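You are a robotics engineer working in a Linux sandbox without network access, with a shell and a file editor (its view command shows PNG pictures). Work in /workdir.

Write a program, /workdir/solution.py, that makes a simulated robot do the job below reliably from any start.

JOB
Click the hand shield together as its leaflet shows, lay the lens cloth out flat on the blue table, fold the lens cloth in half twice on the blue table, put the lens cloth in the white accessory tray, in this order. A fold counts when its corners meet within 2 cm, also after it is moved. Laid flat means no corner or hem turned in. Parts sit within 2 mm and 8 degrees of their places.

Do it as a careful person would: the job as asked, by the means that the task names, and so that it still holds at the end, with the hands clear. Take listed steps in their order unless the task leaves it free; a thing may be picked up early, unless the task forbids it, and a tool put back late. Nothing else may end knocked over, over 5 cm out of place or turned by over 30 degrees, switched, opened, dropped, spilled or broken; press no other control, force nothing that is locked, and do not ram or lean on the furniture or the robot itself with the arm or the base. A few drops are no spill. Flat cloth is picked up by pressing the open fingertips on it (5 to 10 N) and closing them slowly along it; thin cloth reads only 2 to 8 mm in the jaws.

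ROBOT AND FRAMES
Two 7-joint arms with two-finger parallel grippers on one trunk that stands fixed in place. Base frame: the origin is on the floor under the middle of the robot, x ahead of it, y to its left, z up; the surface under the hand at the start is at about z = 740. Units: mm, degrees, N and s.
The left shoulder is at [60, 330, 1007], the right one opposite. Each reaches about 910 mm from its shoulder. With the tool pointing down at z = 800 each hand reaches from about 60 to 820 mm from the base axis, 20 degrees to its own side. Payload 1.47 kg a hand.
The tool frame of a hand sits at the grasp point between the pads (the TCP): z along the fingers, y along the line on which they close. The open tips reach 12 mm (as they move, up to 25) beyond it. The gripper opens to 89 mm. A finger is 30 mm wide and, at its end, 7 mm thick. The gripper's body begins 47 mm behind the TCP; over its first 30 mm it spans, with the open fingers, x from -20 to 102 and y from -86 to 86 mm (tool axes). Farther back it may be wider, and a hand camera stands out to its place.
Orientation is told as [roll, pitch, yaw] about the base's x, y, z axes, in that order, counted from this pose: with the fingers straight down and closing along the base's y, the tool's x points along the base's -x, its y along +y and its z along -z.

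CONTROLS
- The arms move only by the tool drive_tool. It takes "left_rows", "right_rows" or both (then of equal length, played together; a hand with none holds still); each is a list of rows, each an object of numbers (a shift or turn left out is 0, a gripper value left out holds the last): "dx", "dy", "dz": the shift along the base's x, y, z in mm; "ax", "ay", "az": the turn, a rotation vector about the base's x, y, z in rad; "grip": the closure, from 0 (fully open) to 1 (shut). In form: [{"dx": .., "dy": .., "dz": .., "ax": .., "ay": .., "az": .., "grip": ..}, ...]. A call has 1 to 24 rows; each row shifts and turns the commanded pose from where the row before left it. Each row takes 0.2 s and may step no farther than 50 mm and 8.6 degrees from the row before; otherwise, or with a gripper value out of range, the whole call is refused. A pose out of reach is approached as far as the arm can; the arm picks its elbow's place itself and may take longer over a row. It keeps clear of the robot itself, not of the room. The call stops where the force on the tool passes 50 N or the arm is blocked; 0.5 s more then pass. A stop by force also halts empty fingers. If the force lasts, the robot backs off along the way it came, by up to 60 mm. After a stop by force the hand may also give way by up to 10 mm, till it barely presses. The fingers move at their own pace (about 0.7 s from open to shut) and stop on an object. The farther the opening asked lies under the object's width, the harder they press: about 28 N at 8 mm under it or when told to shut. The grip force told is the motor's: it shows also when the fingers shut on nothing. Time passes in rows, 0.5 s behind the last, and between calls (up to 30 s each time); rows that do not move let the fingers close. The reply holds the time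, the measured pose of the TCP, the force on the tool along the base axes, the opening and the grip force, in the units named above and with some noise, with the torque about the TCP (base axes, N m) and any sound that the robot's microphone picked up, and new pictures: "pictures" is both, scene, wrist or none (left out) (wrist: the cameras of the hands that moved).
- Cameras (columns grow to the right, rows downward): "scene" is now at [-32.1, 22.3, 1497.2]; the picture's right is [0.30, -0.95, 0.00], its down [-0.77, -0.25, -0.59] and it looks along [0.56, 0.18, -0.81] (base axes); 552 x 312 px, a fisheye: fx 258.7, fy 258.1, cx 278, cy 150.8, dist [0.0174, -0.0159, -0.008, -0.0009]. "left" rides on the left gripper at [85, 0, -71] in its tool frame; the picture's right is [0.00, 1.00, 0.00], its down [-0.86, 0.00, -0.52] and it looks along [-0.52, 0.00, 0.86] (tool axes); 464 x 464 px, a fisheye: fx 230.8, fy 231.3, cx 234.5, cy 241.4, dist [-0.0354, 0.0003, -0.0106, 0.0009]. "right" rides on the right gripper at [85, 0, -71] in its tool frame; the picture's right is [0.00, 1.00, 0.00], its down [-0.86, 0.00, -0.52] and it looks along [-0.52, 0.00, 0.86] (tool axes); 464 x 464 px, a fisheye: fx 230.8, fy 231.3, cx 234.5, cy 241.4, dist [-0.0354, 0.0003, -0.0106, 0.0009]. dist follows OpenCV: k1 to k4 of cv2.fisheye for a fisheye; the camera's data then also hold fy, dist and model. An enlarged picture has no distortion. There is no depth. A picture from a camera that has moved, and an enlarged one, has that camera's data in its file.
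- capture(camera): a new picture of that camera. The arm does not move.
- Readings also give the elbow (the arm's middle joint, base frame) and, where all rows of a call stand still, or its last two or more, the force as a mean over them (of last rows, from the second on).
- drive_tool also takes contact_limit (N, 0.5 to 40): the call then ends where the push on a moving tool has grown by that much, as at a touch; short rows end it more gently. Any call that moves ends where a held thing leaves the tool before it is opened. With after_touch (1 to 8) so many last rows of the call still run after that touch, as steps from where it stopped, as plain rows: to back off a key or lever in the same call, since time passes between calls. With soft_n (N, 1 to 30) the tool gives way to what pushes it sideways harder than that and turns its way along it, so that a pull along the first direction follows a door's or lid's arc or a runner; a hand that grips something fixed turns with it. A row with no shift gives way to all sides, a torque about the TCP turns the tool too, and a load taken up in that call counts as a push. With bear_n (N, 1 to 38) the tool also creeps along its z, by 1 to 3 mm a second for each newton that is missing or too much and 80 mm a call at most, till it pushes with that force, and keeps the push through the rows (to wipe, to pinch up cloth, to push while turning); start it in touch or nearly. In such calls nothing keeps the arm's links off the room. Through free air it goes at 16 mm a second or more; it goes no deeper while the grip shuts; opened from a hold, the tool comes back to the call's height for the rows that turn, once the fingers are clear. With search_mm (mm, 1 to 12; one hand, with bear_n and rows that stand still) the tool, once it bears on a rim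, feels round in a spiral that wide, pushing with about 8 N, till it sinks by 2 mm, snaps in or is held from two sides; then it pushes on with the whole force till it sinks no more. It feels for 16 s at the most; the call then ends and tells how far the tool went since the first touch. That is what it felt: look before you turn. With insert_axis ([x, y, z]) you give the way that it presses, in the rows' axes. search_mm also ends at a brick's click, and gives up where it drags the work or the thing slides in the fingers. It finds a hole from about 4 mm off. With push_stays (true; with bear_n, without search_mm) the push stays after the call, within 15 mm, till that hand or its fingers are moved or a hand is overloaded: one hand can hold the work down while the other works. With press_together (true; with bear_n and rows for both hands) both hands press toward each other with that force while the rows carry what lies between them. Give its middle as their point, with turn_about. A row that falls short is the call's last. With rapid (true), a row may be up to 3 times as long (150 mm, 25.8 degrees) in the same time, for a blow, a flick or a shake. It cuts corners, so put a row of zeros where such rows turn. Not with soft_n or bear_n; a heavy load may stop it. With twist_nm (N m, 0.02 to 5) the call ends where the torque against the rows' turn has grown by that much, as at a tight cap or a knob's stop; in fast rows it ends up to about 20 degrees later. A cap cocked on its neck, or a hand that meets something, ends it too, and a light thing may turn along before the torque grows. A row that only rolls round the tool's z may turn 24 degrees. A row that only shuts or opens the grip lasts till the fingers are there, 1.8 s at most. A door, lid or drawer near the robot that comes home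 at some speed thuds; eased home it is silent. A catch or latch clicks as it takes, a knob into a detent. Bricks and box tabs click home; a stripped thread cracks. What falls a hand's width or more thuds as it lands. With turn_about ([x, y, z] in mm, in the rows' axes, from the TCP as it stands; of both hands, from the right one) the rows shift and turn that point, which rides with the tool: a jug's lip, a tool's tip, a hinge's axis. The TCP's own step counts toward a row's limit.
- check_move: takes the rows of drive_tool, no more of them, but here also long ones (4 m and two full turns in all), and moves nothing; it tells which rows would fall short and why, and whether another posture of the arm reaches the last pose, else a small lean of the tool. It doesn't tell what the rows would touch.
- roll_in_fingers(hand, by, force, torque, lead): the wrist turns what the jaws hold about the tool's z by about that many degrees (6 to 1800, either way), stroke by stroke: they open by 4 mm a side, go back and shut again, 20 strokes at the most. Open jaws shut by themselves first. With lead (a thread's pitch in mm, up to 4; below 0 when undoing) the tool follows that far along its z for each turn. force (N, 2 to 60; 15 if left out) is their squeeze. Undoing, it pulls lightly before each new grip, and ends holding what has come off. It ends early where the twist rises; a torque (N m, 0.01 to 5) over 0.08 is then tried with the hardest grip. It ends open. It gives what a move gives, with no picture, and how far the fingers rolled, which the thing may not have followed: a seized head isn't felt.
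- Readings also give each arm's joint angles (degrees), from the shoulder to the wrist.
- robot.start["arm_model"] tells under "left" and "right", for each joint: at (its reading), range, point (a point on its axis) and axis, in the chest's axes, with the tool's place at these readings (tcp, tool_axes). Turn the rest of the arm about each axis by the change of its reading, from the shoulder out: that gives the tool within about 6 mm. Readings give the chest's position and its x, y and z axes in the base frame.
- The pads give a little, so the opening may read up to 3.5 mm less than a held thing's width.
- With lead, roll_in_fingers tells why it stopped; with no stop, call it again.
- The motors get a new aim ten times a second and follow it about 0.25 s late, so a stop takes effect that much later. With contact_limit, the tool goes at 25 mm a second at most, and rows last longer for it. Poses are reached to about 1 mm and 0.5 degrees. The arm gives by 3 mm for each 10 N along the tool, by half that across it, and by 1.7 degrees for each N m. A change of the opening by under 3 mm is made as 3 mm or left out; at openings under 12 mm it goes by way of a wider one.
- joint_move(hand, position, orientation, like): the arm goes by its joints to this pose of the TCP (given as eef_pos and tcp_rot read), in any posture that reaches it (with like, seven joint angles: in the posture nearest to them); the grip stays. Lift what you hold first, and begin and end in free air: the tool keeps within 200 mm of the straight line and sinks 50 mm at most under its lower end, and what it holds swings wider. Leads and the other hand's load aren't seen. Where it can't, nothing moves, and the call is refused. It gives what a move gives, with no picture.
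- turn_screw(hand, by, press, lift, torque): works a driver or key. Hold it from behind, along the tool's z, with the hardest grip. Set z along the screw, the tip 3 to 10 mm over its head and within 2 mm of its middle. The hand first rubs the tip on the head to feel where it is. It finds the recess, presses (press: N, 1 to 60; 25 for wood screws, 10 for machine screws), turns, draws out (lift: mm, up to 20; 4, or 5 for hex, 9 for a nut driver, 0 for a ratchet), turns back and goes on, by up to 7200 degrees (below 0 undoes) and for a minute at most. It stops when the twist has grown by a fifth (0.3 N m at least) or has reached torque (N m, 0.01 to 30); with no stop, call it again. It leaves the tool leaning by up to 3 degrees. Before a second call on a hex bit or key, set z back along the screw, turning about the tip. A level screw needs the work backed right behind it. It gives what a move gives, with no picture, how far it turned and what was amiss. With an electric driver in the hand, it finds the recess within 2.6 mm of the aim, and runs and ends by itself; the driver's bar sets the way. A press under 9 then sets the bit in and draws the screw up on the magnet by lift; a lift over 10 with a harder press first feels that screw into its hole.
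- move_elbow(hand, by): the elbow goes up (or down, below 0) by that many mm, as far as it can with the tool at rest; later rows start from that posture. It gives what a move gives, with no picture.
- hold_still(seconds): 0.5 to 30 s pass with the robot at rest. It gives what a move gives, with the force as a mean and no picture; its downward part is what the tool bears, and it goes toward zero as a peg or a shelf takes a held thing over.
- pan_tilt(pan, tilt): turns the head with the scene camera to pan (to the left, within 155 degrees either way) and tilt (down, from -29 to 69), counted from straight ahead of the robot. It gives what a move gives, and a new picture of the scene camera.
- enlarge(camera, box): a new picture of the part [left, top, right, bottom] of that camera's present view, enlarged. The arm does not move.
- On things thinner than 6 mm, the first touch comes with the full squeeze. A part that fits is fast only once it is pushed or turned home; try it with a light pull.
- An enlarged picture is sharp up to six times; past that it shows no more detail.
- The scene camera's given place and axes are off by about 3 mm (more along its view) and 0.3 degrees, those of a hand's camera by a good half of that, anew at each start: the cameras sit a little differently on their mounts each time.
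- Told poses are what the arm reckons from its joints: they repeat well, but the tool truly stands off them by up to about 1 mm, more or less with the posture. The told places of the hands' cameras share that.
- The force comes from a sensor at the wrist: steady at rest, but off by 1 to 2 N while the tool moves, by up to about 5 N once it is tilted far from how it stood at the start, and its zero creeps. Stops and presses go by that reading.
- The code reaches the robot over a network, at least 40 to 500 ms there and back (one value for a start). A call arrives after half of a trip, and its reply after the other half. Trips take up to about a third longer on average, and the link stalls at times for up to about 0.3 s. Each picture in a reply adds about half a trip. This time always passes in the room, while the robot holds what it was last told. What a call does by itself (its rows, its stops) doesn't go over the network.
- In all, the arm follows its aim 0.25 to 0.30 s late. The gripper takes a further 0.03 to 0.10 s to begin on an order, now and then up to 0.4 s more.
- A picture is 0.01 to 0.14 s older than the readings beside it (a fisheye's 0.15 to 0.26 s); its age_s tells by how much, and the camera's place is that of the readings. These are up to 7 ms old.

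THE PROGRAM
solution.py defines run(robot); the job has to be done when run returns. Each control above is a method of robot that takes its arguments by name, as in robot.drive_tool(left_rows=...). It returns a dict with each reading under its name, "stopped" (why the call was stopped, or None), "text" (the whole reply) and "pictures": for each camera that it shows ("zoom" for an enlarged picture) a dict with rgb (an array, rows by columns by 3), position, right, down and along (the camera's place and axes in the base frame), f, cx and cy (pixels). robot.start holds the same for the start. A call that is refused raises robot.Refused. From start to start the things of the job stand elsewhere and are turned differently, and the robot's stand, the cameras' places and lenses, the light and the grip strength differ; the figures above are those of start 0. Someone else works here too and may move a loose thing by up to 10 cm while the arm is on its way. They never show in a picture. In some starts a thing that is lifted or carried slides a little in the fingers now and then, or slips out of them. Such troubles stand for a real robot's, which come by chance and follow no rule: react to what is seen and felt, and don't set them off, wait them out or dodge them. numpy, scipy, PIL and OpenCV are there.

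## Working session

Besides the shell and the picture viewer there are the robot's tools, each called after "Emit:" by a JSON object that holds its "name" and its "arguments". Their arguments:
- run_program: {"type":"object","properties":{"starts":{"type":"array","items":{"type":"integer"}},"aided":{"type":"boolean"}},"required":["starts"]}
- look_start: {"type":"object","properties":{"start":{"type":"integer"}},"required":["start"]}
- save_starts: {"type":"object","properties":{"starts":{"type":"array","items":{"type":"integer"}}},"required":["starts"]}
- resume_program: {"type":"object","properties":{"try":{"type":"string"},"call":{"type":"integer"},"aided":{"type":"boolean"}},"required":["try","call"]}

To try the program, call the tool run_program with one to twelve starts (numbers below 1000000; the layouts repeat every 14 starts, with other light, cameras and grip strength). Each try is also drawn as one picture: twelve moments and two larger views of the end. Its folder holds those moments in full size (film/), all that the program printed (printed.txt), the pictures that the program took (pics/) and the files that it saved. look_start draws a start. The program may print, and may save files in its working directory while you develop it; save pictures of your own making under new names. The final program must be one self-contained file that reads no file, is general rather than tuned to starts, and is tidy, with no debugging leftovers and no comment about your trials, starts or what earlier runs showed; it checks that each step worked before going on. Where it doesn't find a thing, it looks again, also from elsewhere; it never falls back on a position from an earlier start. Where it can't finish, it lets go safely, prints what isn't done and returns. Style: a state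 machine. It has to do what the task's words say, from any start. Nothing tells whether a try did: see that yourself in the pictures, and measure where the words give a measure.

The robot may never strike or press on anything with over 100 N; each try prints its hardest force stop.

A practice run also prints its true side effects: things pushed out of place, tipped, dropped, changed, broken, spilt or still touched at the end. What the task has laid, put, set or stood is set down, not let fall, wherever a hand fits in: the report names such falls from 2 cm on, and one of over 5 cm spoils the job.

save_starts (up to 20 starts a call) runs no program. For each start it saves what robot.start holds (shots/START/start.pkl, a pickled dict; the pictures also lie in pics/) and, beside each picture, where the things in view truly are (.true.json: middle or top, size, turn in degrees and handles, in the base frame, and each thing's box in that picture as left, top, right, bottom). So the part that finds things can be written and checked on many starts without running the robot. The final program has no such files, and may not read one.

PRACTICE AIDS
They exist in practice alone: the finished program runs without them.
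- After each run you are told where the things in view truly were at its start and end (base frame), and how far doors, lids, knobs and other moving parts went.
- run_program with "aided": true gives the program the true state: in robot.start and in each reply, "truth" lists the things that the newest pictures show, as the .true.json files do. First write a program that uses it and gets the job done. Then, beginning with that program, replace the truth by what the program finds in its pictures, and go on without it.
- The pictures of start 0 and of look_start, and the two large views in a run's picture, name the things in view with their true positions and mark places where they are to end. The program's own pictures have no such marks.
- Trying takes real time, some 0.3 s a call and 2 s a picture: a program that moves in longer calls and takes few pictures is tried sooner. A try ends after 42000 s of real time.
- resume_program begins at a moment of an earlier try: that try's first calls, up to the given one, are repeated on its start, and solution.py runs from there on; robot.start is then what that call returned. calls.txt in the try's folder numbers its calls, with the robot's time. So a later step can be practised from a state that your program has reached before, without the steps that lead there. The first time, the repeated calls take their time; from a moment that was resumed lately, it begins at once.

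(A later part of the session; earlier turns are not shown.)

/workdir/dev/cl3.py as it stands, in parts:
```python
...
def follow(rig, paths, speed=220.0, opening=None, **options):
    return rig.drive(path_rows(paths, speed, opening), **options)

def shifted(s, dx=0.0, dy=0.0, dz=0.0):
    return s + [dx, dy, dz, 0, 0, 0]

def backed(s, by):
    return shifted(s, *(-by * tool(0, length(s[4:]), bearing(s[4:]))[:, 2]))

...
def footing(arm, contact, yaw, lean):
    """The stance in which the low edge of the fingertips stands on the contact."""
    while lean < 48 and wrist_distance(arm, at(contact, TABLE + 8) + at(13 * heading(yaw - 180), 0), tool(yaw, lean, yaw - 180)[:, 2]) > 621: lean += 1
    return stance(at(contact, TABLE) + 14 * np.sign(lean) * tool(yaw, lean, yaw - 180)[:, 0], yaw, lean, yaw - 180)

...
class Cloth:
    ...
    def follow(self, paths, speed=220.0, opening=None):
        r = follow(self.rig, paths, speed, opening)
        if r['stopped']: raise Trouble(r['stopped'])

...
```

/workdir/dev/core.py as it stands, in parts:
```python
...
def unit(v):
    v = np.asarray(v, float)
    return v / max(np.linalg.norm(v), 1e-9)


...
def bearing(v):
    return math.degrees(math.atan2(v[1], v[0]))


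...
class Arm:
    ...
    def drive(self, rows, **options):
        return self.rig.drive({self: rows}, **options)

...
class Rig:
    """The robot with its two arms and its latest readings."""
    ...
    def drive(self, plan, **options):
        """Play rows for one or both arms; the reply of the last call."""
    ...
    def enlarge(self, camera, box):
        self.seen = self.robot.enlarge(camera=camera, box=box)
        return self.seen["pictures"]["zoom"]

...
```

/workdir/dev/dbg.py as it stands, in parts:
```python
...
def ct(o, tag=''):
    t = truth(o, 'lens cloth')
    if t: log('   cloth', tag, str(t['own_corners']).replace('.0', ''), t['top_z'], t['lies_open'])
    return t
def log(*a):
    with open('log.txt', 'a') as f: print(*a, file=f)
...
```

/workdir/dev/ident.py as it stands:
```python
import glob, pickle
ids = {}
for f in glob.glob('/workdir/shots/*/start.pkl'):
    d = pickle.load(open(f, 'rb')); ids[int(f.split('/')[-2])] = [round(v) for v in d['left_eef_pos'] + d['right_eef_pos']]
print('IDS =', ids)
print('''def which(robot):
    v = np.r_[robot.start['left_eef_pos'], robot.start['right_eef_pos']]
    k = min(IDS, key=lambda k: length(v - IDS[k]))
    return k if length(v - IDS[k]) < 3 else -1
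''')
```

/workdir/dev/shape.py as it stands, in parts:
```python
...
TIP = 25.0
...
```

```bash
cd /workdir; cat dev/shape.py dev/sh2.py dev/cl3.py
```

```text
TABLE = 740.0
TIP = 25.0
CLOTH = 293.0
PINCH = 32.0
OPT = {}

def yellow(rgb):
    c = cv2.GaussianBlur(rgb, (3, 3), 0).astype(float)
    r, g, b = c[..., 0], c[..., 1], c[..., 2]
    return (g - b > 0.16 * g + 4) & (g > 0.7 * r) & (r > 0.95 * g) & ((g - b > 0.36 * g) | (r > 245))

def largest(mask):
    labels, count = ndimage.label(mask)
    return labels == 1 + np.argmax(ndimage.sum(mask, labels, range(1, count + 1))) if count else mask

class Shape:
    """The cloth's outline in a plan."""
    def __init__(self, plan, zone=True):
        self.plan = plan
        c = cv2.GaussianBlur(plan.rgb, (3, 3), 0).astype(float)
        sure = largest(ndimage.binary_opening(yellow(plan.rgb) & plan.seen & zone, iterations=2))
        pale = (c[..., 0] - c[..., 2] > 4) & (c[..., 1] > 0.7 * c[..., 0]) & plan.seen & zone
        self.mask = ndimage.binary_fill_holes(ndimage.binary_dilation(sure, iterations=int(6 / plan.step), mask=pale | sure))
        self.area = self.mask.sum() * plan.step ** 2
        if self.area < 200: raise Trouble("no cloth in view")
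        self.outline = plan.place(max(cv2.findContours(self.mask.astype(np.uint8), cv2.RETR_EXTERNAL, cv2.CHAIN_APPROX_NONE)[0], key=len)[:, 0])
        self.middle = np.array([plan.x[self.mask].mean(), plan.y[self.mask].mean()])

    def extreme(self, way, near=None, radius=1e9):
        o = self.outline
        if near is not None:
            d = np.linalg.norm(o - near, axis=1)
            o = o[d <= max(radius, d.min() + 10)]
        return o[np.argmax(o @ way)]

    def inward(self, tip, radius=45):
        m = self.mask & (np.hypot(self.plan.x - tip[0], self.plan.y - tip[1]) < radius)
        return unit([self.plan.x[m].mean() - tip[0], self.plan.y[m].mean() - tip[1]])

    def angle(self, tip, radius=45):
        m = self.mask & (np.hypot(self.plan.x - tip[0], self.plan.y - tip[1]) < radius)
        return 360 * m.sum() * self.plan.step ** 2 / (math.pi * radius ** 2)

    def foothold(self, target, opening, yaw, side=1, cover=0.92, allowed=True):
        """The place nearest to the target at which the low edges of both fingertips stand on the cloth."""
        plan = self.plan
        n = int((opening / 2 + 16) / plan.step); i, j = np.mgrid[-n:n + 1, -n:n + 1] * plan.step
        a, c = heading(yaw - 180) * side, heading(yaw + 90)
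        u, v = i * a[0] + j * a[1], i * c[0] + j * c[1]
        ok = self.mask & allowed
        for s in (-1, 1):
            k = ((u >= -2) & (u <= 6) & (s * v >= opening / 2 - 2) & (s * v <= opening / 2 + 7)).astype(np.float32)
            ok &= cv2.filter2D(self.mask.astype(np.float32), -1, k / k.sum(), borderType=cv2.BORDER_CONSTANT) >= cover
        d = np.where(ok, np.hypot(plan.x - target[0], plan.y - target[1]), 1e9)
        q = np.unravel_index(np.argmin(d), d.shape)
        return np.array([plan.x[q], plan.y[q]]) if ok.any() else None

    def corners(self):
        """Near right, near left, far left, far right."""
        slant = wrap(cv2.minAreaRect(self.outline.astype(np.float32))[2], 90)
        return [self.extreme(heading(slant + a)) for a in (-135, 135, 45, -45)]

    def bow(self, a, b):
        """How far the outline strays from the line between two of its points."""
        i, j = sorted(np.argmin(np.linalg.norm(self.outline - p, axis=1)) for p in (a, b))
        part = min(self.outline[i:j + 1], np.r_[self.outline[j:], self.outline[:i + 1]], key=len)
        way = unit(b - a)
        return float(np.abs((part - a) @ [way[1], -way[0]]).max())

def _rectangle(self):
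    slant = wrap(cv2.minAreaRect(self.outline.astype(np.float32))[2], 90)
    for _ in range(3):
        axes = np.array([heading(slant), heading(slant + 90)])
        local = (self.outline - self.middle) @ axes.T
        ends, turns, weights = np.zeros((2, 2)), [], []
        for k in range(2):
            for j, sign in enumerate((-1, 1)):
                along, across = local[:, 1 - k], local[:, k]
                part = (np.abs(along) < 0.7 * np.abs(along).max()) & (sign * across > 0.5 * (sign * across).max())
                ends[k, j] = np.median(across[part])
                turns.append(np.polyfit(along[part], across[part], 1)[0] * (2 * k - 1)); weights.append(part.sum() ** 2)
        slant += math.degrees(np.average(turns, weights=weights))
    return [self.middle + np.array([ends[0, i], ends[1, j]]) @ axes for i, j in ((0, 0), (0, 1), (1, 1), (1, 0))]
Shape.rectangle = _rectangle
def _gap(self, p):
    return max(0.0, -cv2.pointPolygonTest(self.outline.astype(np.float32), (float(p[0]), float(p[1])), True))
Shape.gap = _gap
def report(shape, tag):
    c = shape.rectangle()
    log(tag, 'area %.3f' % (shape.area / CLOTH ** 2), np.round(c).astype(int).tolist(), 'size', round(length(c[3] - c[0])), round(length(c[1] - c[0])), 'corner gaps', [round(shape.gap(p)) for p in c],
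        'side gaps', [round(max(shape.gap(c[i] + s * (c[i - 1] - c[i])) for s in np.linspace(.15, .85, 12))) for i in range(4)])
    return c

def azimuth(arm, p): return bearing(np.asarray(p[:2]) - arm.model.shoulder[:2])

def stance(tip, yaw, lean=0.0, toward=0.0):
    return np.r_[tip, yaw, lean * heading(toward)]

def wrist_distance(arm, tip, along):
    d = np.asarray(tip) - 272 * along - arm.model.shoulder
    return length(d - 76 * unit(d - along * (d @ along)))

def pose_at(arm, s):
    out, best = heading(azimuth(arm, s)), None
    for extra in range(70):
        lean = s[4:] + extra * out
        axes = tool(s[3], length(lean), bearing(lean))
        d = wrist_distance(arm, s[:3], axes[:, 2])
        if best is None or d < best[0] - 0.3: best = d, axes
        if d <= 622: break
    return s[:3] - TIP * best[1][:, 2], best[1]

def stance_of(arm, near=180.0):
    z = arm.aim_axes[:, 2]
    lean, toward = math.degrees(math.acos(min(1, -z[2]))), bearing(z)
    x = turn(at(heading(toward - 90), 0), -lean) @ arm.aim_axes[:, 0]
    return stance(arm.aim + TIP * z, near + wrap(bearing(x) + 180 - near), lean, toward)

def tip_of(arm): return arm.aim + TIP * arm.aim_axes[:, 2]

def path_rows(paths, speed=220.0, opening=None):
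    plan = {a: [] for a in paths}
    last = {a: stance_of(a, p[0][3]) for a, p in paths.items()}
    for k in range(len(next(iter(paths.values())))):
        steps = {a: p[k] - last[a] for a, p in paths.items()}
        n = max(max(math.ceil(length(d[:3]) / (0.2 * speed)), math.ceil(length(d[3:]) / 7.8), 1) for d in steps.values())
        for s in np.arange(1, n + 1) / n:
            poses = {a: pose_at(a, last[a] + s * d) for a, d in steps.items()}
            c = max(max(math.ceil(length(P - a.aim) / 49.5), math.ceil(length(rotvec(R @ a.aim_axes.T)) / 0.148), 1) for a, (P, R) in poses.items())
            for a, (P, R) in poses.items(): plan[a] += a.rows(P, R, opening, count=c)
        last = {a: p[k] for a, p in paths.items()}
    return plan

def follow(rig, paths, speed=220.0, opening=None, **options):
    return rig.drive(path_rows(paths, speed, opening), **options)

def shifted(s, dx=0.0, dy=0.0, dz=0.0):
    return s + [dx, dy, dz, 0, 0, 0]

def backed(s, by):
    return shifted(s, *(-by * tool(0, length(s[4:]), bearing(s[4:]))[:, 2]))

def go(arm, s, opening=None):
    P, R = pose_at(arm, s)
    if arm.passable(P, R): arm.move(P, R, opening)
    else:
        arm.travel(P + 20 * UP, R); arm.move(P, R, opening)

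def look_down(rig, arm, xy, h=350, half=215, tag='', yaw=180):
    az = azimuth(arm, xy)
    if arm.name == 'right': yaw = 180 + az
    for lean in (6, 12, 20, 28, 36):
        R = tool(yaw, lean, yaw - 180)
        P = at(xy, TABLE + h) - R @ CAMERA_IN_TOOL + at(heading(yaw - 180) * h * math.tan(math.radians(8 - lean)) * 0.7, 0)
        if wrist_distance(arm, P + TIP * R[:, 2], R[:, 2]) <= 622: break
    if length(P - arm.aim) > 1: arm.travel(P, R)
    return see(rig, arm, xy, half, tag)

def see(rig, arm, xy, half, tag=''):
    arm.drive([{}])
    pic = rig.close_up(arm, square(xy, half, TABLE)) if half < 80 else rig.capture(arm.name); t = ct(rig.seen, tag)
    OPT['n'] = OPT.get('n', 0) + 1
    keep('over_%02d_%s' % (OPT['n'], tag), (pic, t, xy, half))
    return Shape(Plan(pic, xy, half + 10, TABLE + 2, 1.0 if half > 100 else 0.5))

def peek(rig, tag, xy=None, h=150):
    pic = rig.capture('scene') if 'scene' not in rig.lenses else rig.lenses['scene']
    rig.lenses['scene'] = pic
    rig.enlarge('scene', box_round(pic, np.r_[square(xy, 180, TABLE), square(xy, 160, TABLE + h)])); ct(rig.seen, tag)

def footing(arm, contact, yaw, lean):
    """The stance in which the low edge of the fingertips stands on the contact."""
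    while lean < 48 and wrist_distance(arm, at(contact, TABLE + 8) + at(13 * heading(yaw - 180), 0), tool(yaw, lean, yaw - 180)[:, 2]) > 621: lean += 1
    return stance(at(contact, TABLE) + 14 * np.sign(lean) * tool(yaw, lean, yaw - 180)[:, 0], yaw, lean, yaw - 180)

def pinch(rig, stances, opening, force=7, lift=12):
    follow(rig, {a: [backed(s, 6) + [0, 0, 24, 0, 0, 0], backed(s, 6)] for a, s in stances.items()}, opening=opening)
    rig.drive({a: [{}, {}] for a in stances}, bear_n=force)
    rig.drive({a: [{'grip': 1.0}, {}] for a in stances}, bear_n=force)
    rig.drive({a: [{'grip': 1.0, 'dz': 3.0}] + [{'dz': lift / 2}] * 2 for a in stances})
    for a, s in stances.items():
        a.sync(); log('GRIP', a.name, np.round(s), opening, '->', a.opening, a.reading('grasp_force'))

def unpinch(rig, stances, opening):
    follow(rig, {a: [shifted(s, dz=3)] for a, s in stances.items()}, speed=80)
    rig.drive({a: [{}, {'grip': grip_for(opening)}, {}] for a in stances}, bear_n=3)
    rig.drive({a: a.rows(a.aim + 35 * UP) for a in stances})

def let_go(rig, arms, opening=26, back=70):
    rig.drive({a: a.rows(opening=opening) + [{}] + a.rows(a.aim - 30 * a.aim_axes[:, 2], speed=80) + a.rows(a.aim + (back - 30) * UP) for a in arms})

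def move_tray(rig, centre, yaw, to, to_yaw):
    L = rig.left
    g = lambda c, a: np.asarray(c[:2]) - 107.5 * heading(a)
    L.travel(at(g(centre, yaw), 880), tool(yaw + 90))
    L.drive(L.rows(at(g(centre, yaw), 778), opening=34) + L.rows(opening=0))
    L.drive(L.rows(at(g(to, to_yaw), 778), tool(to_yaw + 90), speed=120) + L.rows(opening=34) + L.rows(at(g(to, to_yaw), 860)))

def span(rig):
    return length(tip_of(rig.left) - tip_of(rig.right))

class Cloth:
    def __init__(self, rig, x0, y0):
        self.rig, self.o = rig, np.array([x0, y0])
        self.L, self.R = rig.left, rig.right
        self.az = azimuth(self.R, self.o + [60, 60])

    def p(self, x, y, z=None):
        return self.o + [x, y] if z is None else at(self.o + [x, y], TABLE + z)

    def survey(self, tag):
        return look_down(self.rig, self.L, self.p(170, 195), tag=tag)

    def holding(self):
        if min(self.L.opening, self.R.opening) < 0.5: raise Trouble('slipped')

    def follow(self, paths, speed=220.0, opening=None):
        r = follow(self.rig, paths, speed, opening)
        if r['stopped']: raise Trouble(r['stopped'])

    def park_right(self):
        s = stance_of(self.R, 220)
        if s[1] < self.o[1] - 200 and s[2] > TABLE + 200: return
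        self.follow({self.R: [shifted(s, dy=-25, dz=max(0, TABLE + 115 - s[2])), stance(self.p(10, -150, 150), s[3], 15, 90), stance(self.p(10, -230, 250), 225)]})

    def take(self, stances, opening):
        self.follow({a: [shifted(s, dz=110)] for a, s in stances.items()})
        for attempt in range(3):
            pinch(self.rig, stances, opening + 6 * attempt)
            stances = {a: s for a, s in stances.items() if a.opening < 1.2}
            if not stances: return
        raise Trouble('pinch')

    def clear_of_board(self, plan, yaw, opening):
        return (plan.y > self.o[1] + 12 + (opening / 2 + 8) * abs(heading(yaw + 90)[1])) & (plan.x > self.o[0] + 4 + (opening / 2 + 8) * abs(heading(yaw + 90)[0]))

    def take_corners(self, goals, tag, opening=40):
        """goals: arm -> (tip, inward, yaw, lean)"""
        rig = self.rig
        for attempt in range(3):
            self.follow({a: [shifted(footing(a, tip + 25 * inward, yaw, lean), dz=95)] for a, (tip, inward, yaw, lean) in goals.items()}, opening=opening)
            stances = {}
            for a, (tip, inward, yaw, lean) in goals.items():
                shape = see(rig, a, tip + 15 * inward, 60, tag + a.name[0])
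                tip = shape.extreme(-inward, tip, 40); inward = shape.inward(tip)
                g = shape.foothold(tip, opening, yaw, np.sign(lean), allowed=self.clear_of_board(shape.plan, yaw, opening))
                if g is None: raise Trouble('no foothold')
                log('corner', a.name, np.round(tip), 'angle', round(shape.angle(tip, 35)), 'inset', np.round(g - tip))
                stances[a] = footing(a, g, yaw, lean); goals[a] = tip, inward, yaw, lean
            pinch(rig, stances, opening)
            goals = {a: g for a, g in goals.items() if a.opening < 1.2}
            if not goals: return
            opening += 5
        raise Trouble('pinch')

    def kite(self, shape, way):
        rig, L, R = self.rig, self.L, self.R
        tip = shape.extreme(heading(way))
        for regrip in range(2):
            g = shape.foothold(tip, 42, 180, allowed=self.clear_of_board(shape.plan, 180, 42))
            if g is None: raise Trouble('no foothold')
            self.take({L: footing(L, g, 180, 8)}, 42)
            side = 135 if OPT['along'] == 0 else 95
            self.follow({L: [stance(q, 180) for q in (at(g, TABLE + 200), self.p(0, 90, 400), self.p(-70, 70, 380), self.p(-60, 70, 140), self.p(0, 70, 60), self.p(235, side, 60))]})
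            self.follow({R: [stance(self.p(-10, -100, 150), 180 + self.az, 35, self.az), stance(self.p(0, 15, 115), 180 + self.az, 35, self.az)]})
            for step in range(6):
                if L.opening < .5: raise Trouble('slipped')
                shape = see(rig, R, self.p(80, 95), 120, 'tail')
                tip = shape.outline[np.argmax(np.linalg.norm(shape.outline - tip_of(L)[:2], axis=1))]
                if shape.outline[:, 0].min() > self.o[0] + 14: break
                self.follow({L: [shifted(stance_of(L), 25, 38 if OPT['along'] == 0 else 14, 42)]}, speed=120)
            log('tail', tip, round(length(tip - tip_of(L)[:2])))
            if length(at(tip, TABLE) - tip_of(L)) > 215: break
            let_go(rig, [L], 45); self.park_right(); shape = self.survey('short'); tip = shape.extreme(heading(-170))
        else: raise Trouble('short kite')
        self.take_corners({R: (tip, shape.inward(tip), 180 + self.az if OPT['along'] == 0 else 270, 25)}, 'A')

    def pair(self, x, y, z, d, lean=35, left_lean=0):
        return stance(self.p(x, y, z), 180 + self.az, lean, self.az), stance(self.p(x, y + d, z), self.left_yaw, left_lean, -90)

    def both(self, pairs, speed=220.0):
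        self.follow({self.R: [p[0] for p in pairs], self.L: [p[1] for p in pairs]}, speed)

    def spread(self, taut):
        rig, L, R = self.rig, self.L, self.R
        d = np.clip(span(rig) - 5, 175, 260)
        self.left_yaw = 180
        self.both([(shifted(stance_of(R, 240), dz=50), shifted(stance_of(L), dz=50)), self.pair(20, 55, 290, d, 42), self.pair(-48, 55, 280, d, 45)])
        self.holding()
        if taut and d < 250:
            r = L.move(L.aim + [0, 255 - d, 0], speed=60, contact_limit=2.0)
            log('stretched', round(d), round(span(rig)), bool(r['stopped'])); d = span(rig) - (8 if r['stopped'] else 0)
        self.both([self.pair(-48, 50, 100, d, 42), self.pair(0, 45, 58, d, 30), self.pair(290, 40, 50, d, 25)], 170)
        self.holding()

    def second_corner(self, shape):
        L, R = self.L, self.R
        tip = shape.extreme(heading(-165)); inward = shape.inward(tip)
        log('D', tip, round(length(tip - tip_of(R)[:2])))
        if length(tip - tip_of(R)[:2]) < 195: raise Trouble('corner too near')
        self.take_corners({L: (tip, inward, 180 + np.clip(wrap(bearing(inward)), -60, 45), OPT['dlean'])}, 'D')

    def near_hem(self, shape):
        b, c = shape.extreme(heading(-135)), shape.extreme(heading(135))
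        log('hem', b, c, round(length(c - b)), 'bow', round(shape.bow(b, c)), 'angles', round(shape.angle(b, 30)), round(shape.angle(c, 30)), 'area', round(shape.area / CLOTH ** 2, 2))
        if shape.area < 0.55 * CLOTH ** 2 or shape.bow(b, c) > 30 or abs(wrap(bearing(c - b) - 90)) > 30: return None
        return b, c, 272 < length(c - b) < 315 and max(shape.angle(b, 30), shape.angle(c, 30)) < 115

    def drag(self, xy, by, opening=0, force=3):
        L = self.L
        self.follow({L: [stance(at(xy, TABLE + 45), 180), stance(at(xy, TABLE + 6 - (12 if opening else 0)), 180)]} if L.opening < opening + 5 and L.opening > opening - 5 else
                    {L: [stance(at(xy, TABLE + 70), 180), stance(at(xy, TABLE + 45), 180), stance(at(xy, TABLE + 6 - (12 if opening else 0)), 180)]}, opening=opening)
        L.drive([{}, {}] + L.rows(L.aim + at(by, 0), speed=90), bear_n=force)
        L.move(L.aim + 40 * UP)

    def lay_back(self, shape, b, c):
        rig, L, R = self.rig, self.L, self.R
        self.left_yaw = 135
        self.take_corners({R: (b, shape.inward(b), 180 + self.az, 20), L: (c, shape.inward(c), 135, OPT['dlean'])}, 'lay')
        d = span(rig) + 2
        self.both([(shifted(stance_of(R, 240), dz=30), shifted(stance_of(L), dz=30)), self.pair(150, 62, 220, d, 25), self.pair(235, 62, 300, d, 25), self.pair(265, 62, 285, d, 25)])
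        self.holding()
        self.both([self.pair(245, 62, 255, d, 25), self.pair(60, 62, 60, d, 30), self.pair(0, 62, 28, d, 33), self.pair(-48, 62, 14, d, 38)], 150)
        peek(rig, 'laid0', self.p(100, 180), 60)
        rig.drive({h: h.rows(opening=45) + [{}] + h.rows(h.aim + [-8, 0, 90]) for h in (L, R)})
        self.park_right()

    def slide_on(self, shape):
        c = shape.corners(); left, right = c[2], c[3]
        goal_r, goal_l = self.p(312, max(32, min(right[1] - self.o[1], 45))), None
        goal_l = goal_r + [0, min(length(left - right), 292)]
        dl, dr = goal_l - left, goal_r - right
        log('slide', dl, dr)
        if OPT['slide'] == 0:
            self.drag((left + right) / 2 - [25, 0], (dl + dr) / 2 - [8, 0], 88)
            shape = self.survey('slid'); c = shape.corners()
            for k, goal, inset in ((3, goal_r, [-22, 20]), (2, goal_l, [-22, -20])):
                if length(goal - c[k]) > 8: self.drag(c[k] + inset, goal - c[k])
        else:
            self.drag(left + [-22, -20], 0.4 * dl)
            self.drag(right + [-22, 20], 0.75 * dr)
            shape = self.survey('slid'); c = shape.corners()
            self.drag(c[2] + [-22, -20], goal_l - c[2])
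            self.drag(c[3] + [-22, 20], goal_r - c[3])

    def measure(self, shape, tag):
        c = shape.corners()
        sides = [length(c[i] - c[i - 1]) for i in range(4)]; bows = [shape.bow(c[i], c[i - 1]) for i in range(4)]; angles = [shape.angle(p, 30) for p in c]
        log(tag, 'area', round(shape.area / CLOTH ** 2, 3), 'corners', np.round(c).astype(int).tolist(), 'sides', np.round(sides), 'bows', np.round(bows), 'angles', np.round(angles))
        return c, sides, bows, angles

    def flat(self, shape):
        c, sides, bows, angles = self.measure(shape, 'flat?')
        return shape.area > 0.92 * CLOTH ** 2 and min(sides) > 272 and max(bows) < 16 and max(angles) < 112

    def fold_one(self, c):
        rig, L, R = self.rig, self.L, self.R
        a, b = (c[0] + c[3]) / 2, (c[1] + c[2]) / 2
        w = unit(b - a); yaw = bearing(w) + 180
        self.take({R: footing(R, a + 6 * w, yaw, 15), L: footing(L, b - 6 * w, yaw, -12)}, OPT['open1'])
        sr, sl = stance_of(R, 270), stance_of(L, 270)
        half = length(sl[:2] - sr[:2]) / 2 + 1
        start = 188 if self.o[1] > 250 else 205
        middle, goal = (sl[:2] + sr[:2]) / 2, self.p(34 + half, start)
        def both(centre, way, z, lean, right):
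            return stance(at(centre - half * heading(way), TABLE + z), way + 180, right, 90), stance(at(centre + half * heading(way), TABLE + z), way + 180, lean, 90)
        way = bearing(w)
        self.both([(shifted(sr, dz=150), shifted(sl, dz=150))] + [both(middle + s * (goal - middle), way * (1 - s), 165, 10 * s, 25 + 17 * s) for s in (.2, .4, .6, .8, 1)], 150)
        self.holding()
        self.both([both(goal, 0, 140, 10, 42), both(goal - [0, 25], 0, 118, 12, 40), both(goal - [0, 138], 0, 13, 22, 26)], 100)
        let_go(rig, (L, R))

    def fold_two(self, c):
        rig, L, R = self.rig, self.L, self.R
        a, b = (c[0] + c[3]) / 2, (c[1] + c[2]) / 2
        w = unit(b - a); yaw = bearing(w) + 180
        self.follow({L: [shifted(footing(L, b - 5 * w, yaw, -OPT['lean2']), dz=100)]})
        shape = see(rig, L, b, 45, 'E')
        o = shape.outline - b; o = o[(np.abs(o @ [w[1], -w[0]]) < 30) & (o @ w > -25)]
        log('E hem', np.round(np.percentile(o @ w, [5, 50, 95]), 1)); b = b + w * np.median(o @ w)
        edge = footing(L, b - OPT['inset'] * w, yaw, -OPT['lean2'])
        for attempt in range(3):
            pinch(rig, {L: edge}, OPT['open2'])
            keep('lift%d' % OPT['n'], (rig.enlarge('left', [150, 190, 320, 360]), b, w)); ct(rig.seen, 'E lifted'); OPT['n'] += 1
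            if L.opening > 2.6: break
            if L.opening > 1.2: unpinch(rig, {L: shifted(edge, *(-10 * w))}, OPT['open2'] + 6)
        else: raise Trouble('one layer only')
        self.take({R: footing(R, a + 6 * w, yaw, 33)}, OPT['open2'])
        sr, sl = stance_of(R, 270), stance_of(L, 270)
        side = np.array([w[1], -w[0]])
        def both(along, z):
            return [np.r_[at(s[:2] + along * side, TABLE + z), s[3:]] for s in (sr, sl)]
        self.both([both(0, 165), both(50, 160)], 130)
        self.holding(); peek(rig, 'hang2', a + 70 * w)
        self.both([both(50, 140), both(25, 118), both(-90, 16)], 100)
        rig.drive({h: h.rows(opening=26) + [{}] + h.rows(h.aim - at(40 * side, 0), speed=80) + h.rows(h.aim + 70 * UP) for h in (L, R)})

    def carry(self, c, goal, slant):
        rig, L = self.rig, self.L
        if OPT['carry'] < 2:
            w = unit(c[2] - c[0]); contact, lean, opening, hang, half = c[0] + 34 * w, (-12, -28)[OPT['carry']], 40, 188, 102 - 20
            way = heading(slant + 135)
        else:
            m = (c[0] + c[1]) / 2; w = unit((c[2] + c[3]) / 2 - m); contact, lean, opening, hang, half = m + 6 * w, 15, 40, 150, 72 - 20
            way = heading(slant + 90)
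        self.take({L: footing(L, contact, bearing(w) + 180, lean)}, opening)
        floor = TABLE + 4; yaw = bearing(way) + 180; s = stance_of(L, 200); start = goal + (hang + 12 - half) * way * (1 if OPT['carry'] < 2 else 0.72)
        self.follow({L: [stance(at(contact + 60 * w, TABLE + hang + 50), s[3], -25, s[3] - 180), stance(at(start, TABLE + hang + 55), yaw, -25, yaw - 180)]}, speed=130)
        peek(rig, 'carried', goal, 220)
        self.follow({L: [stance(at(start, floor + hang), yaw, -25, yaw - 180), stance(at(goal - half * way, floor + 16), yaw, min(lean, -8) if lean < 0 else lean, yaw - 180)]}, speed=100)
        unpinch(rig, {L: shifted(footing(L, goal - (half + 14 * np.sign(lean)) * way, yaw, lean), dz=5)}, opening + 6)
        L.move(L.aim + 60 * UP)
```

```bash
cd /workdir; cat dev/e16.py; cat dev/dbg.py dev/mk.sh dev/ids.py
```

```text
def reach_of(opening): return np.interp(opening, [0, 28, 51, 63, 75, 88], [24.7, 25.2, 22.9, 20.6, 17.6, 12.6])

def pinch(rig, stances, opening, force=7, lift=12):
    gap = TIP - reach_of(opening)
    follow(rig, {a: [shifted(backed(s, -gap), dz=28), shifted(backed(s, -gap), dz=4)] for a, s in stances.items()}, opening=opening)
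    try: rig.drive({a: [{}, {}, {}] for a in stances}, bear_n=force, insert_axis=[0, 0, -1])
    except rig.robot.Refused as e:
        log('REFUSED', e)
        for a in stances: a.move(a.aim - 10 * UP, speed=15, contact_limit=2)
        rig.drive({a: [{'dz': -1.2}] for a in stances})
    rig.drive({a: [{'grip': 1.0}, {}] for a in stances})
    rig.drive({a: [{'dz': lift / 2}] * 2 for a in stances})
    for a, s in stances.items():
        a.sync(); log('GRIP', a.name, np.round(s), opening, '->', a.opening, a.reading('grasp_force'), np.round(tip_of(a) - s[:3], 1))

def fold_one(self, c):
    rig, L, R = self.rig, self.L, self.R
    back = unit(c[0] - c[3])
    a, b = (c[0] + c[3]) / 2 + OPT['bias'][0] * back, (c[1] + c[2]) / 2 + OPT['bias'][1] * back
    w = unit(b - a); yaw = bearing(w) + 180
    st = {R: footing(R, a + 12 * w, yaw, 15), L: footing(L, b - 8 * w, yaw, -12)}
    self.follow({h: [shifted(s, dz=110)] for h, s in st.items()}); pinch(rig, st, 42, 8)
    sr, sl = stance_of(R, 270), stance_of(L, 270)
    d = length(sl[:2] - sr[:2]) + 2
    def both(u, v, way, z, lean, right, up=0):
        return stance(self.p(u, v, z + up), way + 180, right, 90), stance(at(self.p(u, v) + d * heading(way), TABLE + z), way + 180, lean, 90)
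    way = bearing(w); first = sr[:2] - self.o
    self.both([(shifted(sr, dz=150), shifted(sl, dz=150))] + [both(*(first + s * ([10, 197] - first)), way + s * (10 - way), 165, 10 * s, 25 + 17 * s) for s in (.2, .4, .6, .8, 1)], 150)
    self.holding(); peek(rig, 'hang1', self.p(150, 200))
    self.both([both(10, 197, 10, 132, 10, 42), both(18, 137, 8, 106, 10, 36), both(27, 58, 5, 28, 10, 22), both(29, 24, 4, 13, 10, 16, 5)], 100)
    let_go(rig, (L, R))

def hem_at(self, p, w, sign, tag):
    side = np.array([w[1], -w[0]])
    o = see(self.rig, self.L, p, 30, tag).outline - p; o = o[(np.abs(o @ side) < 20) & (sign * o @ w > -20)]
    log('hem', np.round(np.percentile(o @ w, [5, 50, 95]), 1))
    return p + w * np.median(o @ w)

def fold_two(self, c):
    rig, L, R = self.rig, self.L, self.R
    a, b = (c[0] + c[3]) / 2, (c[1] + c[2]) / 2
    w = unit(b - a); yaw = bearing(w) + 180; side = np.array([w[1], -w[0]]); opening = OPT['open2']
    self.follow({L: [shifted(footing(L, a + 15 * w, yaw, -12), dz=110)]}, opening=opening); a = hem_at(self, a, w, -1, 'O')
    self.follow({L: [shifted(footing(L, b - 5 * w, yaw, -OPT['lean2']), dz=50)]}); b = hem_at(self, b, w, 1, 'E')
    k = np.array(ct(rig.seen)['own_corners'])[:, :2]; p = (k[0] + k[3] - k[1] - k[2]) @ w / 2
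    drag = max(0, 7 - p); log('protrudes', p, 'drag', drag)
    a = a + w * max(8 + drag / 2, self.o[1] + 20 + drag - a[1])
    sr = footing(R, a, yaw, 33); log('O', a - self.o, sr)
    self.follow({R: [shifted(sr, dz=110), shifted(sr, dz=4)]}, opening=opening)
    if drag > 1:
        R.drive([{}, {}, {}], bear_n=3, insert_axis=[0, 0, -1])
        R.drive(R.rows(R.aim - at(drag * w, 0), speed=20), bear_n=3, insert_axis=[0, 0, -1])
        b = hem_at(self, b, w, 1, 'E2')
    sl = footing(L, b - OPT['inset'] * w, yaw, -OPT['lean2'])
    self.follow({L: [shifted(sl, dz=4)]}); see(rig, L, b, 40, 'E3')
    rig.drive({h: [{}, {}, {}] for h in (L, R)}, bear_n=8, insert_axis=[0, 0, -1])
    rig.drive({h: [{'grip': 1.0}, {}] for h in (L, R)})
    rig.drive({h: [{'dz': 6.0}] * 2 for h in (L, R)}); L.sync(); R.sync(); log('GRIP', L.opening, R.opening)
    keep('lift', (rig.enlarge('left', [150, 190, 320, 360]), rig.capture('right'))); ct(rig.seen, 'E lifted')
    sr, sl = stance_of(R, 270), stance_of(L, 270)
    d, rise, lean = length(sl[:2] - sr[:2]) + 1, sr[2] - sl[2], length(sr[4:])
    def both(p, way, z):
        return stance(at(p, TABLE + z + rise), way + 180, lean, way), stance(at(p + d * heading(way), TABLE + z), way + 180, -OPT['lean2'], way)
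    way, end = 78, self.p(174, 48); along = heading(way - 90)
    self.both([both(sr[:2], bearing(w), 140), both(end - 70 * along, 85, 165), both(end - 160 * along, way, 160)], 130)
    self.holding(); peek(rig, 'hang2', self.p(20, 150)); rig.capture('left'); rig.capture('right')
    self.both([both(end - 160 * along, way, 130), both(end - 115 * along, way, 104), both(end - 32 * along, way, 26), both(end, way, 13)], 100); peek(rig, 'laid2', self.p(100, 130))
    let_go(rig, (L, R))

def carry(self, c, goal, slant):
    rig, L = self.rig, self.L
    w = unit(c[1] - c[3]); contact, lean, opening, hang, half = c[3] + 34 * w, 12, 40, 188, 102 - 20
    way = heading(slant + 135); yaw = bearing(way)
    self.take({L: footing(L, contact, bearing(w), lean)}, opening)
    floor = TABLE + 4; s = stance_of(L, 120); start = goal + (hang + 12 - half) * way
    self.follow({L: [stance(at(contact + 60 * w, TABLE + hang + 50), s[3], 25, s[3] - 180), stance(at(start, TABLE + hang + 55), yaw, 25, yaw - 180)]}, speed=130)
    peek(rig, 'carried', goal, 220)
    self.follow({L: [stance(at(start, floor + hang), yaw, 25, yaw - 180), stance(at(goal - half * way, floor + 16), yaw, lean, yaw - 180)]}, speed=100)
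    unpinch(rig, {L: shifted(footing(L, goal - (half - 14) * way, yaw, lean), dz=5)}, opening + 6)
    L.move(L.aim + 60 * UP)

def run(robot):
    rig = Rig(robot)
    L, R = rig.left, rig.right
    OPT.update(open2=46, inset=4, lean2=14, bias=(3, 7))
    C = Cloth(rig, 320, 322.5); home, slant = np.array([500.0, 763.0]), 4.0
    fold_one(C, report(C.survey('flat'), 'flat')); C.park_right()
    c = report(C.survey('fold1'), 'fold1')
    fold_two(C, c); C.park_right()
    c = report(C.survey('fold2'), 'fold2'); see(rig, L, c[1], 40, 'open2')
    t = truth(rig.seen, 'white accessory tray') or truth(rig.robot.capture(camera='scene'), 'white accessory tray')
    move_tray(rig, np.array((t.get('top') or t['centre'])[:2]), wrap(t['yaw'], 90), home, slant)
    carry(C, c, home, slant)
    look_down(rig, L, home, 260, 130, 'tray')
# ---- development only
import os, pickle
def truth(o, name):
    for t in o.get('truth') or []:
        if t['name'] == name: return t
def ct(o, tag=''):
    t = truth(o, 'lens cloth')
    if t: log('   cloth', tag, str(t['own_corners']).replace('.0', ''), t['top_z'], t['lies_open'])
    return t
def log(*a):
    with open('log.txt', 'a') as f: print(*a, file=f)
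def keep(name, obj):
    pickle.dump(obj, open(name + '.pkl', 'wb'))
_note = Rig.note
def _n(self, r):
    _note(self, r)
    s = 't%.1f' % r.get('t', -1)
    for a in (self.left, self.right):
        k = np.r_[a.position, a.opening, a.axes.ravel() * 50, a.force]
        if np.abs(getattr(a, '_k', 1e9) - k).max() > 1.5:
            a._k = k
            s += f" {a.name[0]} {a.reading('eef_pos')} {a.reading('tcp_rot')} F{a.reading('wrist_force')} T{a.reading('torque')} w{a.opening}/{a.reading('grasp_force')} J{[int(j) for j in a.reading('joint angles')]}".replace(', ', ',')
    known = ('t:', 'left_', 'right_', 'chest', 'head', 'pictures', 'left joints', 'right joints')
    extra = [l for l in r.get('text', '').split('\n') if not l.startswith(known)]
    log(s, str(r.get('stopped') or '')[:70], ' | '.join(l[:200] for l in extra if l != r.get('stopped')))
    return r
Rig.note = _n
#!/bin/bash
cd /workdir/dev; python3 ident.py > ids.py; cat core.py dbg.py ids.py "$@" > ../solution.py; python3 -m py_compile ../solution.py; date
IDS = {3: [485, 424, 1006, 463, -4, 1035], 8: [405, 224, 1066, 421, -191, 1020], 5: [458, 249, 996, 444, -131, 1008], 9: [419, 384, 1023, 551, -31, 1024], 2: [377, 267, 1094, 389, -47, 1059], 11: [476, 242, 1005, 416, -203, 1090], 13: [432, 167, 1004, 444, -130, 999], 6: [372, 275, 1098, 463, -15, 1004], 14: [497, 376, 1041, 458, -67, 1011], 1410: [441, 421, 1098, 462, -25, 1013], 24: [481, 375, 1027, 389, -43, 1090], 1400: [398, 356, 1056, 391, -28, 1066], 7: [434, 163, 1040, 435, -158, 1062], 0: [427, 428, 1079, 460, -44, 1004], 10: [371, 276, 1082, 390, -40, 1069], 15: [402, 230, 1090, 437, -151, 1044], 12: [401, 231, 1045, 428, -176, 1039], 4: [495, 200, 990, 421, -192, 1069], 38: [492, 431, 1015, 457, -74, 1042], 1: [542, 326, 1006, 439, -146, 1026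], 28: [500, 416, 997, 463, -8, 1020]}
def which(robot):
    v = np.r_[robot.start['left_eef_pos'], robot.start['right_eef_pos']]
    k = min(IDS, key=lambda k: length(v - IDS[k]))
    return k if length(v - IDS[k]) < 3 else -1
```

View /workdir/pics/m1.png

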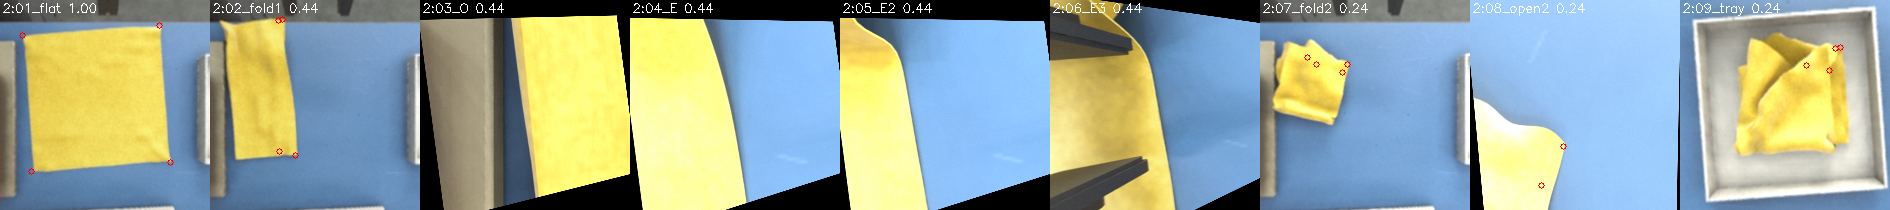

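```bash
cd /workdir; ls runs/020_start2/pics | grep png | tail -40; cd runs/020_start2/pics; python3 /workdir/dev/mont.py /workdir/pics/m2.png 4 480 0 148_zoom.png 161_zoom.png 167_zoom.png 170_zoom.png 175_zoom.png 176_right.png 178_zoom.png 182_zoom.png; cat /workdir/dev/mont.py
```

```text
136_left.png
139_left.png
147_scene.png
148_zoom.png
155_left.png
158_zoom.png
161_zoom.png
167_zoom.png
170_zoom.png
175_zoom.png
176_right.png
178_zoom.png
179_left.png
180_right.png
182_zoom.png
188_left.png
190_zoom.png
207_zoom.png
215_left.png
import sys
from PIL import Image, ImageDraw
def mont(files, out, cols=4, size=None, rot=0, label=True):
    ims=[Image.open(f).convert('RGB').rotate(rot) for f in files]
    if size: ims=[im.resize((size, int(size*im.height/im.width)), Image.LANCZOS) for im in ims]
    w=max(i.width for i in ims); h=max(i.height for i in ims)
    W=Image.new('RGB',(w*min(cols,len(ims)),h*((len(ims)+cols-1)//cols)))
    for i,im in enumerate(ims):
        if label: ImageDraw.Draw(im).text((3,3),'/'.join(files[i].replace('/pics','').split('/')[-2:]),fill=(255,0,255))
        W.paste(im,((i%cols)*w,(i//cols)*h))
    W.save(out)
if __name__=='__main__':
    out,cols,size,rot=sys.argv[1:5]
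    mont(sys.argv[5:],out,int(cols),int(size),int(rot))
```

View /workdir/pics/m2.png

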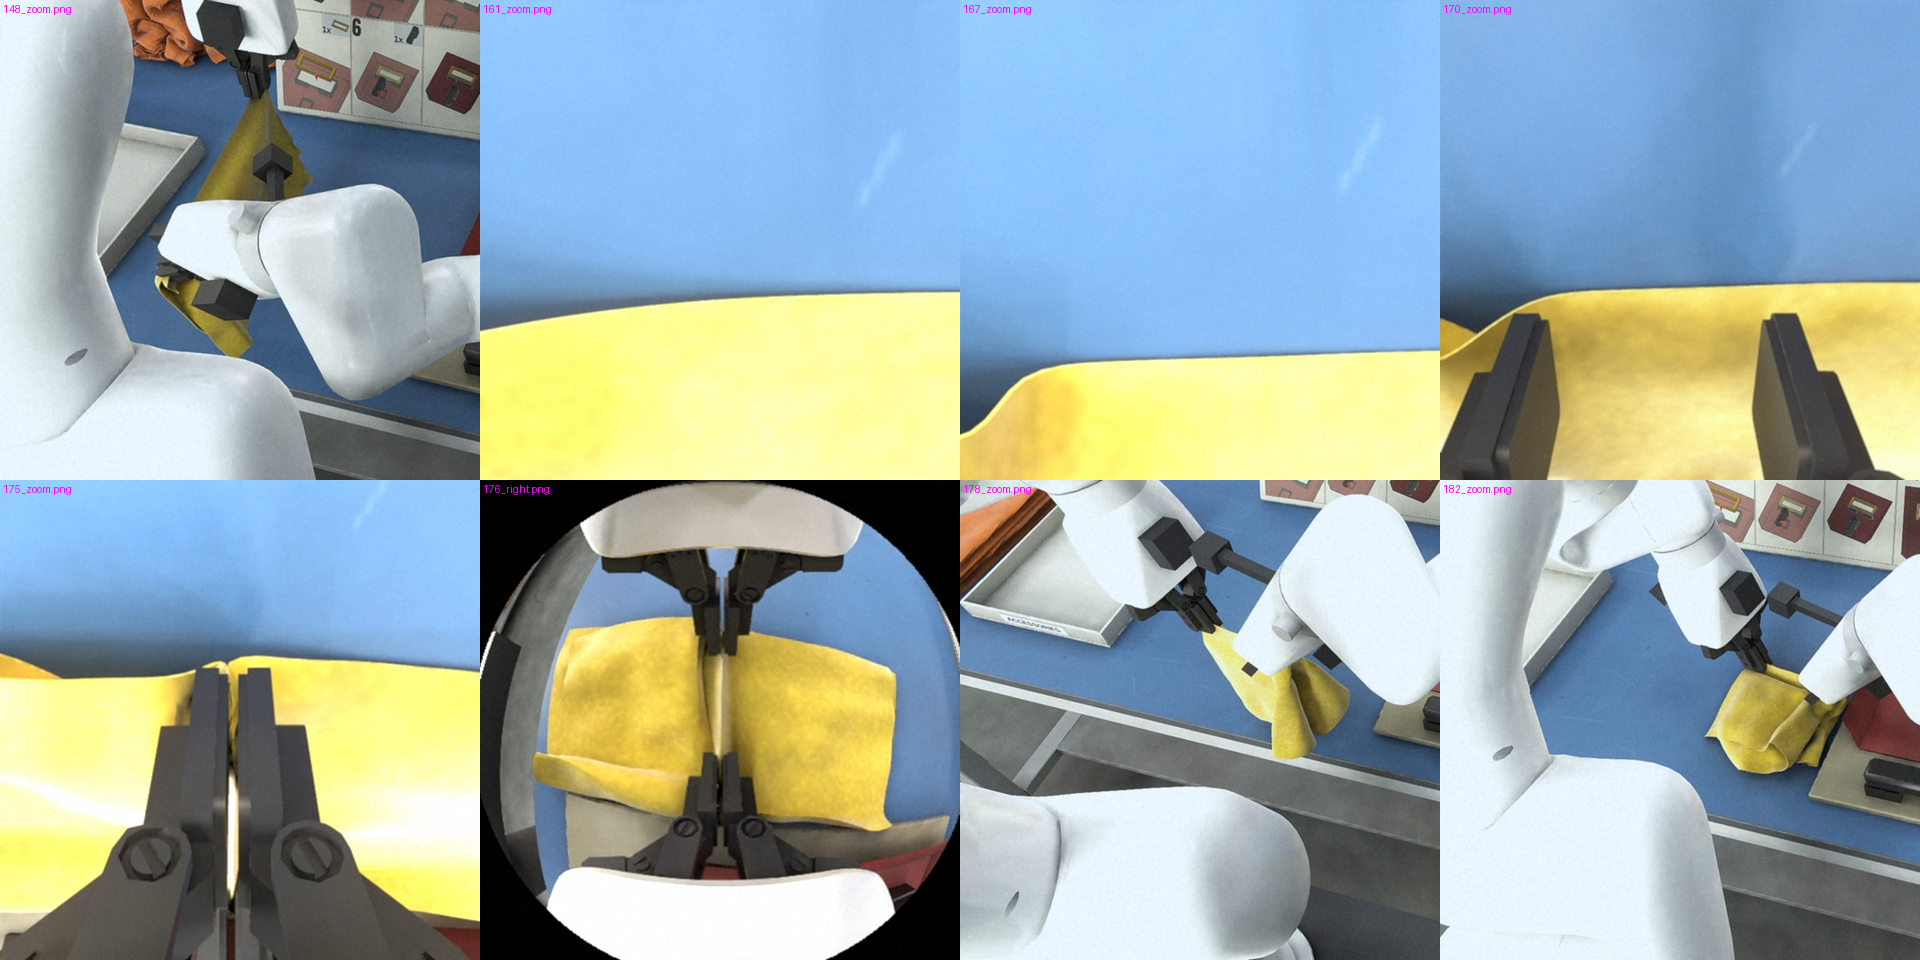

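```bash
cd /workdir
grep -h "cloth" runs/016_start2/log.txt | head; grep -h "cloth" runs/019_start2/log.txt | head -20; grep -h "cloth\|GRIP" runs/012_start1/log.txt | head -30
cat > dev/e17.py <<'E'
def reach_of(opening): return np.interp(opening, [0, 28, 51, 63, 75, 88], [24.7, 25.2, 22.9, 20.6, 17.6, 12.6])
def corners(rig, tag):
    rig.enlarge('left', [130, 150, 340, 360]); return np.array(ct(rig.seen, tag)['own_corners'])
def run(robot):
    rig = Rig(robot); L = rig.left
    n = int(os.path.basename(os.getcwd())[:3])
    force, opening, lean, inset = {21: (15, 44, -14, 10), 22: (24, 44, -14, 10), 23: (15, 44, 0, 18)}.get(n, (15, 44, -14, 10))
    log('variant', force, opening, lean, inset)
    C = Cloth(rig, 320, 322.5)
    c = np.array([[318, 307], [306, 463], [603, 486], [616, 331]], float)
    a, b = (c[0] + c[3]) / 2, (c[1] + c[2]) / 2
    w = unit(b - a); yaw = bearing(w) + 180
    s = footing(L, b - inset * w, yaw, lean)
    gap = TIP - reach_of(opening)
    follow(rig, {L: [shifted(backed(s, -gap), dz=28), shifted(backed(s, -gap), dz=4)]}, opening=opening)
    k0 = corners(rig, 'before')
    rig.drive({L: [{}, {}, {}]}, bear_n=force, insert_axis=[0, 0, -1])
    rig.drive({L: [{'grip': 1.0}, {}]})
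    k1 = corners(rig, 'closed'); log('moved', np.round((k1 - k0)[:, :2]).tolist())
    rig.drive({L: [{'dz': 10.0}] * 3})
    k1 = corners(rig, 'lifted'); log('moved', np.round((k1 - k0)[:, :2]).tolist())
E
dev/mk.sh shape.py sh2.py cl3.py e17.py
```

```text
   cloth flat [[611, 656, 746], [320, 635, 741], [341, 341, 741], [633, 360, 741]] 747.0 1.0
   cloth hang1 [[598, 562, 781], [590, 568, 782], [308, 495, 782], [316, 486, 772]] 915.0 0.15
   cloth hang1b [[598, 561, 781], [590, 567, 782], [309, 494, 783], [317, 485, 772]] 915.0 0.15
   cloth mid1 [[591, 552, 741], [585, 559, 742], [300, 487, 741], [314, 473, 741]] 865.0 0.22
   cloth laid1 [[611, 471, 741], [606, 480, 741], [310, 456, 741], [314, 459, 741]] 780.0 0.47
   cloth fold1 [[611, 471, 741], [605, 479, 742], [311, 457, 741], [314, 459, 741]] 756.0 0.5
   cloth open [[611, 471, 741], [605, 479, 742], [311, 457, 741], [314, 459, 741]] 756.0 0.5
   cloth open [[611, 471, 741], [605, 479, 742], [311, 457, 741], [314, 459, 741]] 756.0 0.5
   cloth E [[611, 471, 741], [605, 479, 742], [311, 457, 741], [314, 459, 741]] 756.0 0.5
   cloth E lifted [[592, 487, 741], [580, 494, 742], [328, 475, 741], [331, 476, 741]] 772.0 0.46
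   cloth flat [[611, 656, 746], [320, 635, 741], [341, 341, 741], [633, 360, 741]] 747.0 1.0
   cloth hang1 [[602, 561, 778], [595, 570, 777], [312, 493, 785], [319, 485, 774]] 915.0 0.13
   cloth fold1 [[615, 482, 741], [611, 494, 741], [317, 463, 741], [319, 459, 741]] 757.0 0.5
   cloth E [[615, 482, 741], [611, 494, 741], [317, 463, 741], [319, 459, 741]] 757.0 0.5
   cloth E [[615, 482, 741], [611, 494, 741], [317, 463, 741], [319, 459, 741]] 757.0 0.5
   cloth E lifted [[602, 479, 741], [588, 496, 741], [348, 463, 741], [346, 460, 741]] 768.0 0.43
   cloth hang2 [[317, 424, 741], [325, 444, 757], [313, 459, 771], [323, 448, 768]] 908.0 0.08
   cloth laid2 [[341, 428, 747], [371, 457, 748], [363, 470, 749], [370, 453, 741]] 773.0 0.24
   cloth fold2 [[341, 428, 745], [370, 457, 748], [363, 470, 748], [370, 453, 740]] 769.0 0.27
   cloth open2 [[341, 428, 745], [370, 457, 748], [363, 470, 748], [370, 453, 740]] 769.0 0.27
   cloth carried [[408, 394, 792], [454, 414, 791], [404, 412, 792], [413, 396, 799]] 988.0 0.14
   cloth tray [[445, 352, 743], [498, 388, 741], [456, 386, 745], [454, 355, 741]] 818.0 0.16
   cloth flat [[685, 487, 741], [669, 194, 742], [383, 219, 741], [395, 506, 749]] 749.0 0.97
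GRIP right [528. 234. 743. 267.   1.  15.] 42 -> 2.1 27.6
GRIP left [539. 477. 743. 267.  -1. -12.] 42 -> 2.1 27.7
   cloth hang1 [[661, 364, 776], [370, 351, 776], [370, 379, 782], [660, 371, 774]] 920.0 0.11
   cloth laid1 [[664, 362, 741], [365, 366, 741], [372, 361, 742], [664, 370, 742]] 769.0 0.48
   cloth fold1 [[664, 361, 741], [366, 366, 741], [373, 362, 742], [664, 369, 743]] 754.0 0.51
   cloth E [[664, 361, 741], [366, 366, 741], [373, 362, 742], [664, 369, 743]] 754.0 0.51
GRIP left [518. 350. 744. 270.  -0. -18.] 42 -> 3.2 28.2
   cloth E [[659, 362, 742], [383, 370, 741], [388, 364, 742], [659, 365, 744]] 756.0 0.48
GRIP left [518. 350. 744. 270.  -0. -18.] 42 -> 4.4 5.2
GRIP right [517. 247. 747. 270.   0.  33.] 42 -> 3.2 2.5
   cloth hang2 [[559, 360, 761], [559, 354, 761], [546, 355, 777], [566, 360, 769]] 913.0 0.08
   cloth laid2 [[556, 350, 743], [553, 346, 741], [528, 355, 741], [553, 351, 744]] 769.0 0.23
   cloth fold2 [[555, 350, 744], [553, 346, 741], [528, 355, 741], [547, 353, 745]] 760.0 0.26
GRIP left [429. 245. 742. 220.   6.   5.] 36 -> 1.5 27.8
   cloth carried [[682, 511, 800], [638, 494, 776], [617, 487, 781], [682, 514, 812]] 962.0 0.12
   cloth carried [[651, 452, 745], [648, 452, 742], [624, 454, 741], [633, 464, 742]] 774.0 0.22
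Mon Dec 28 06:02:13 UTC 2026
```

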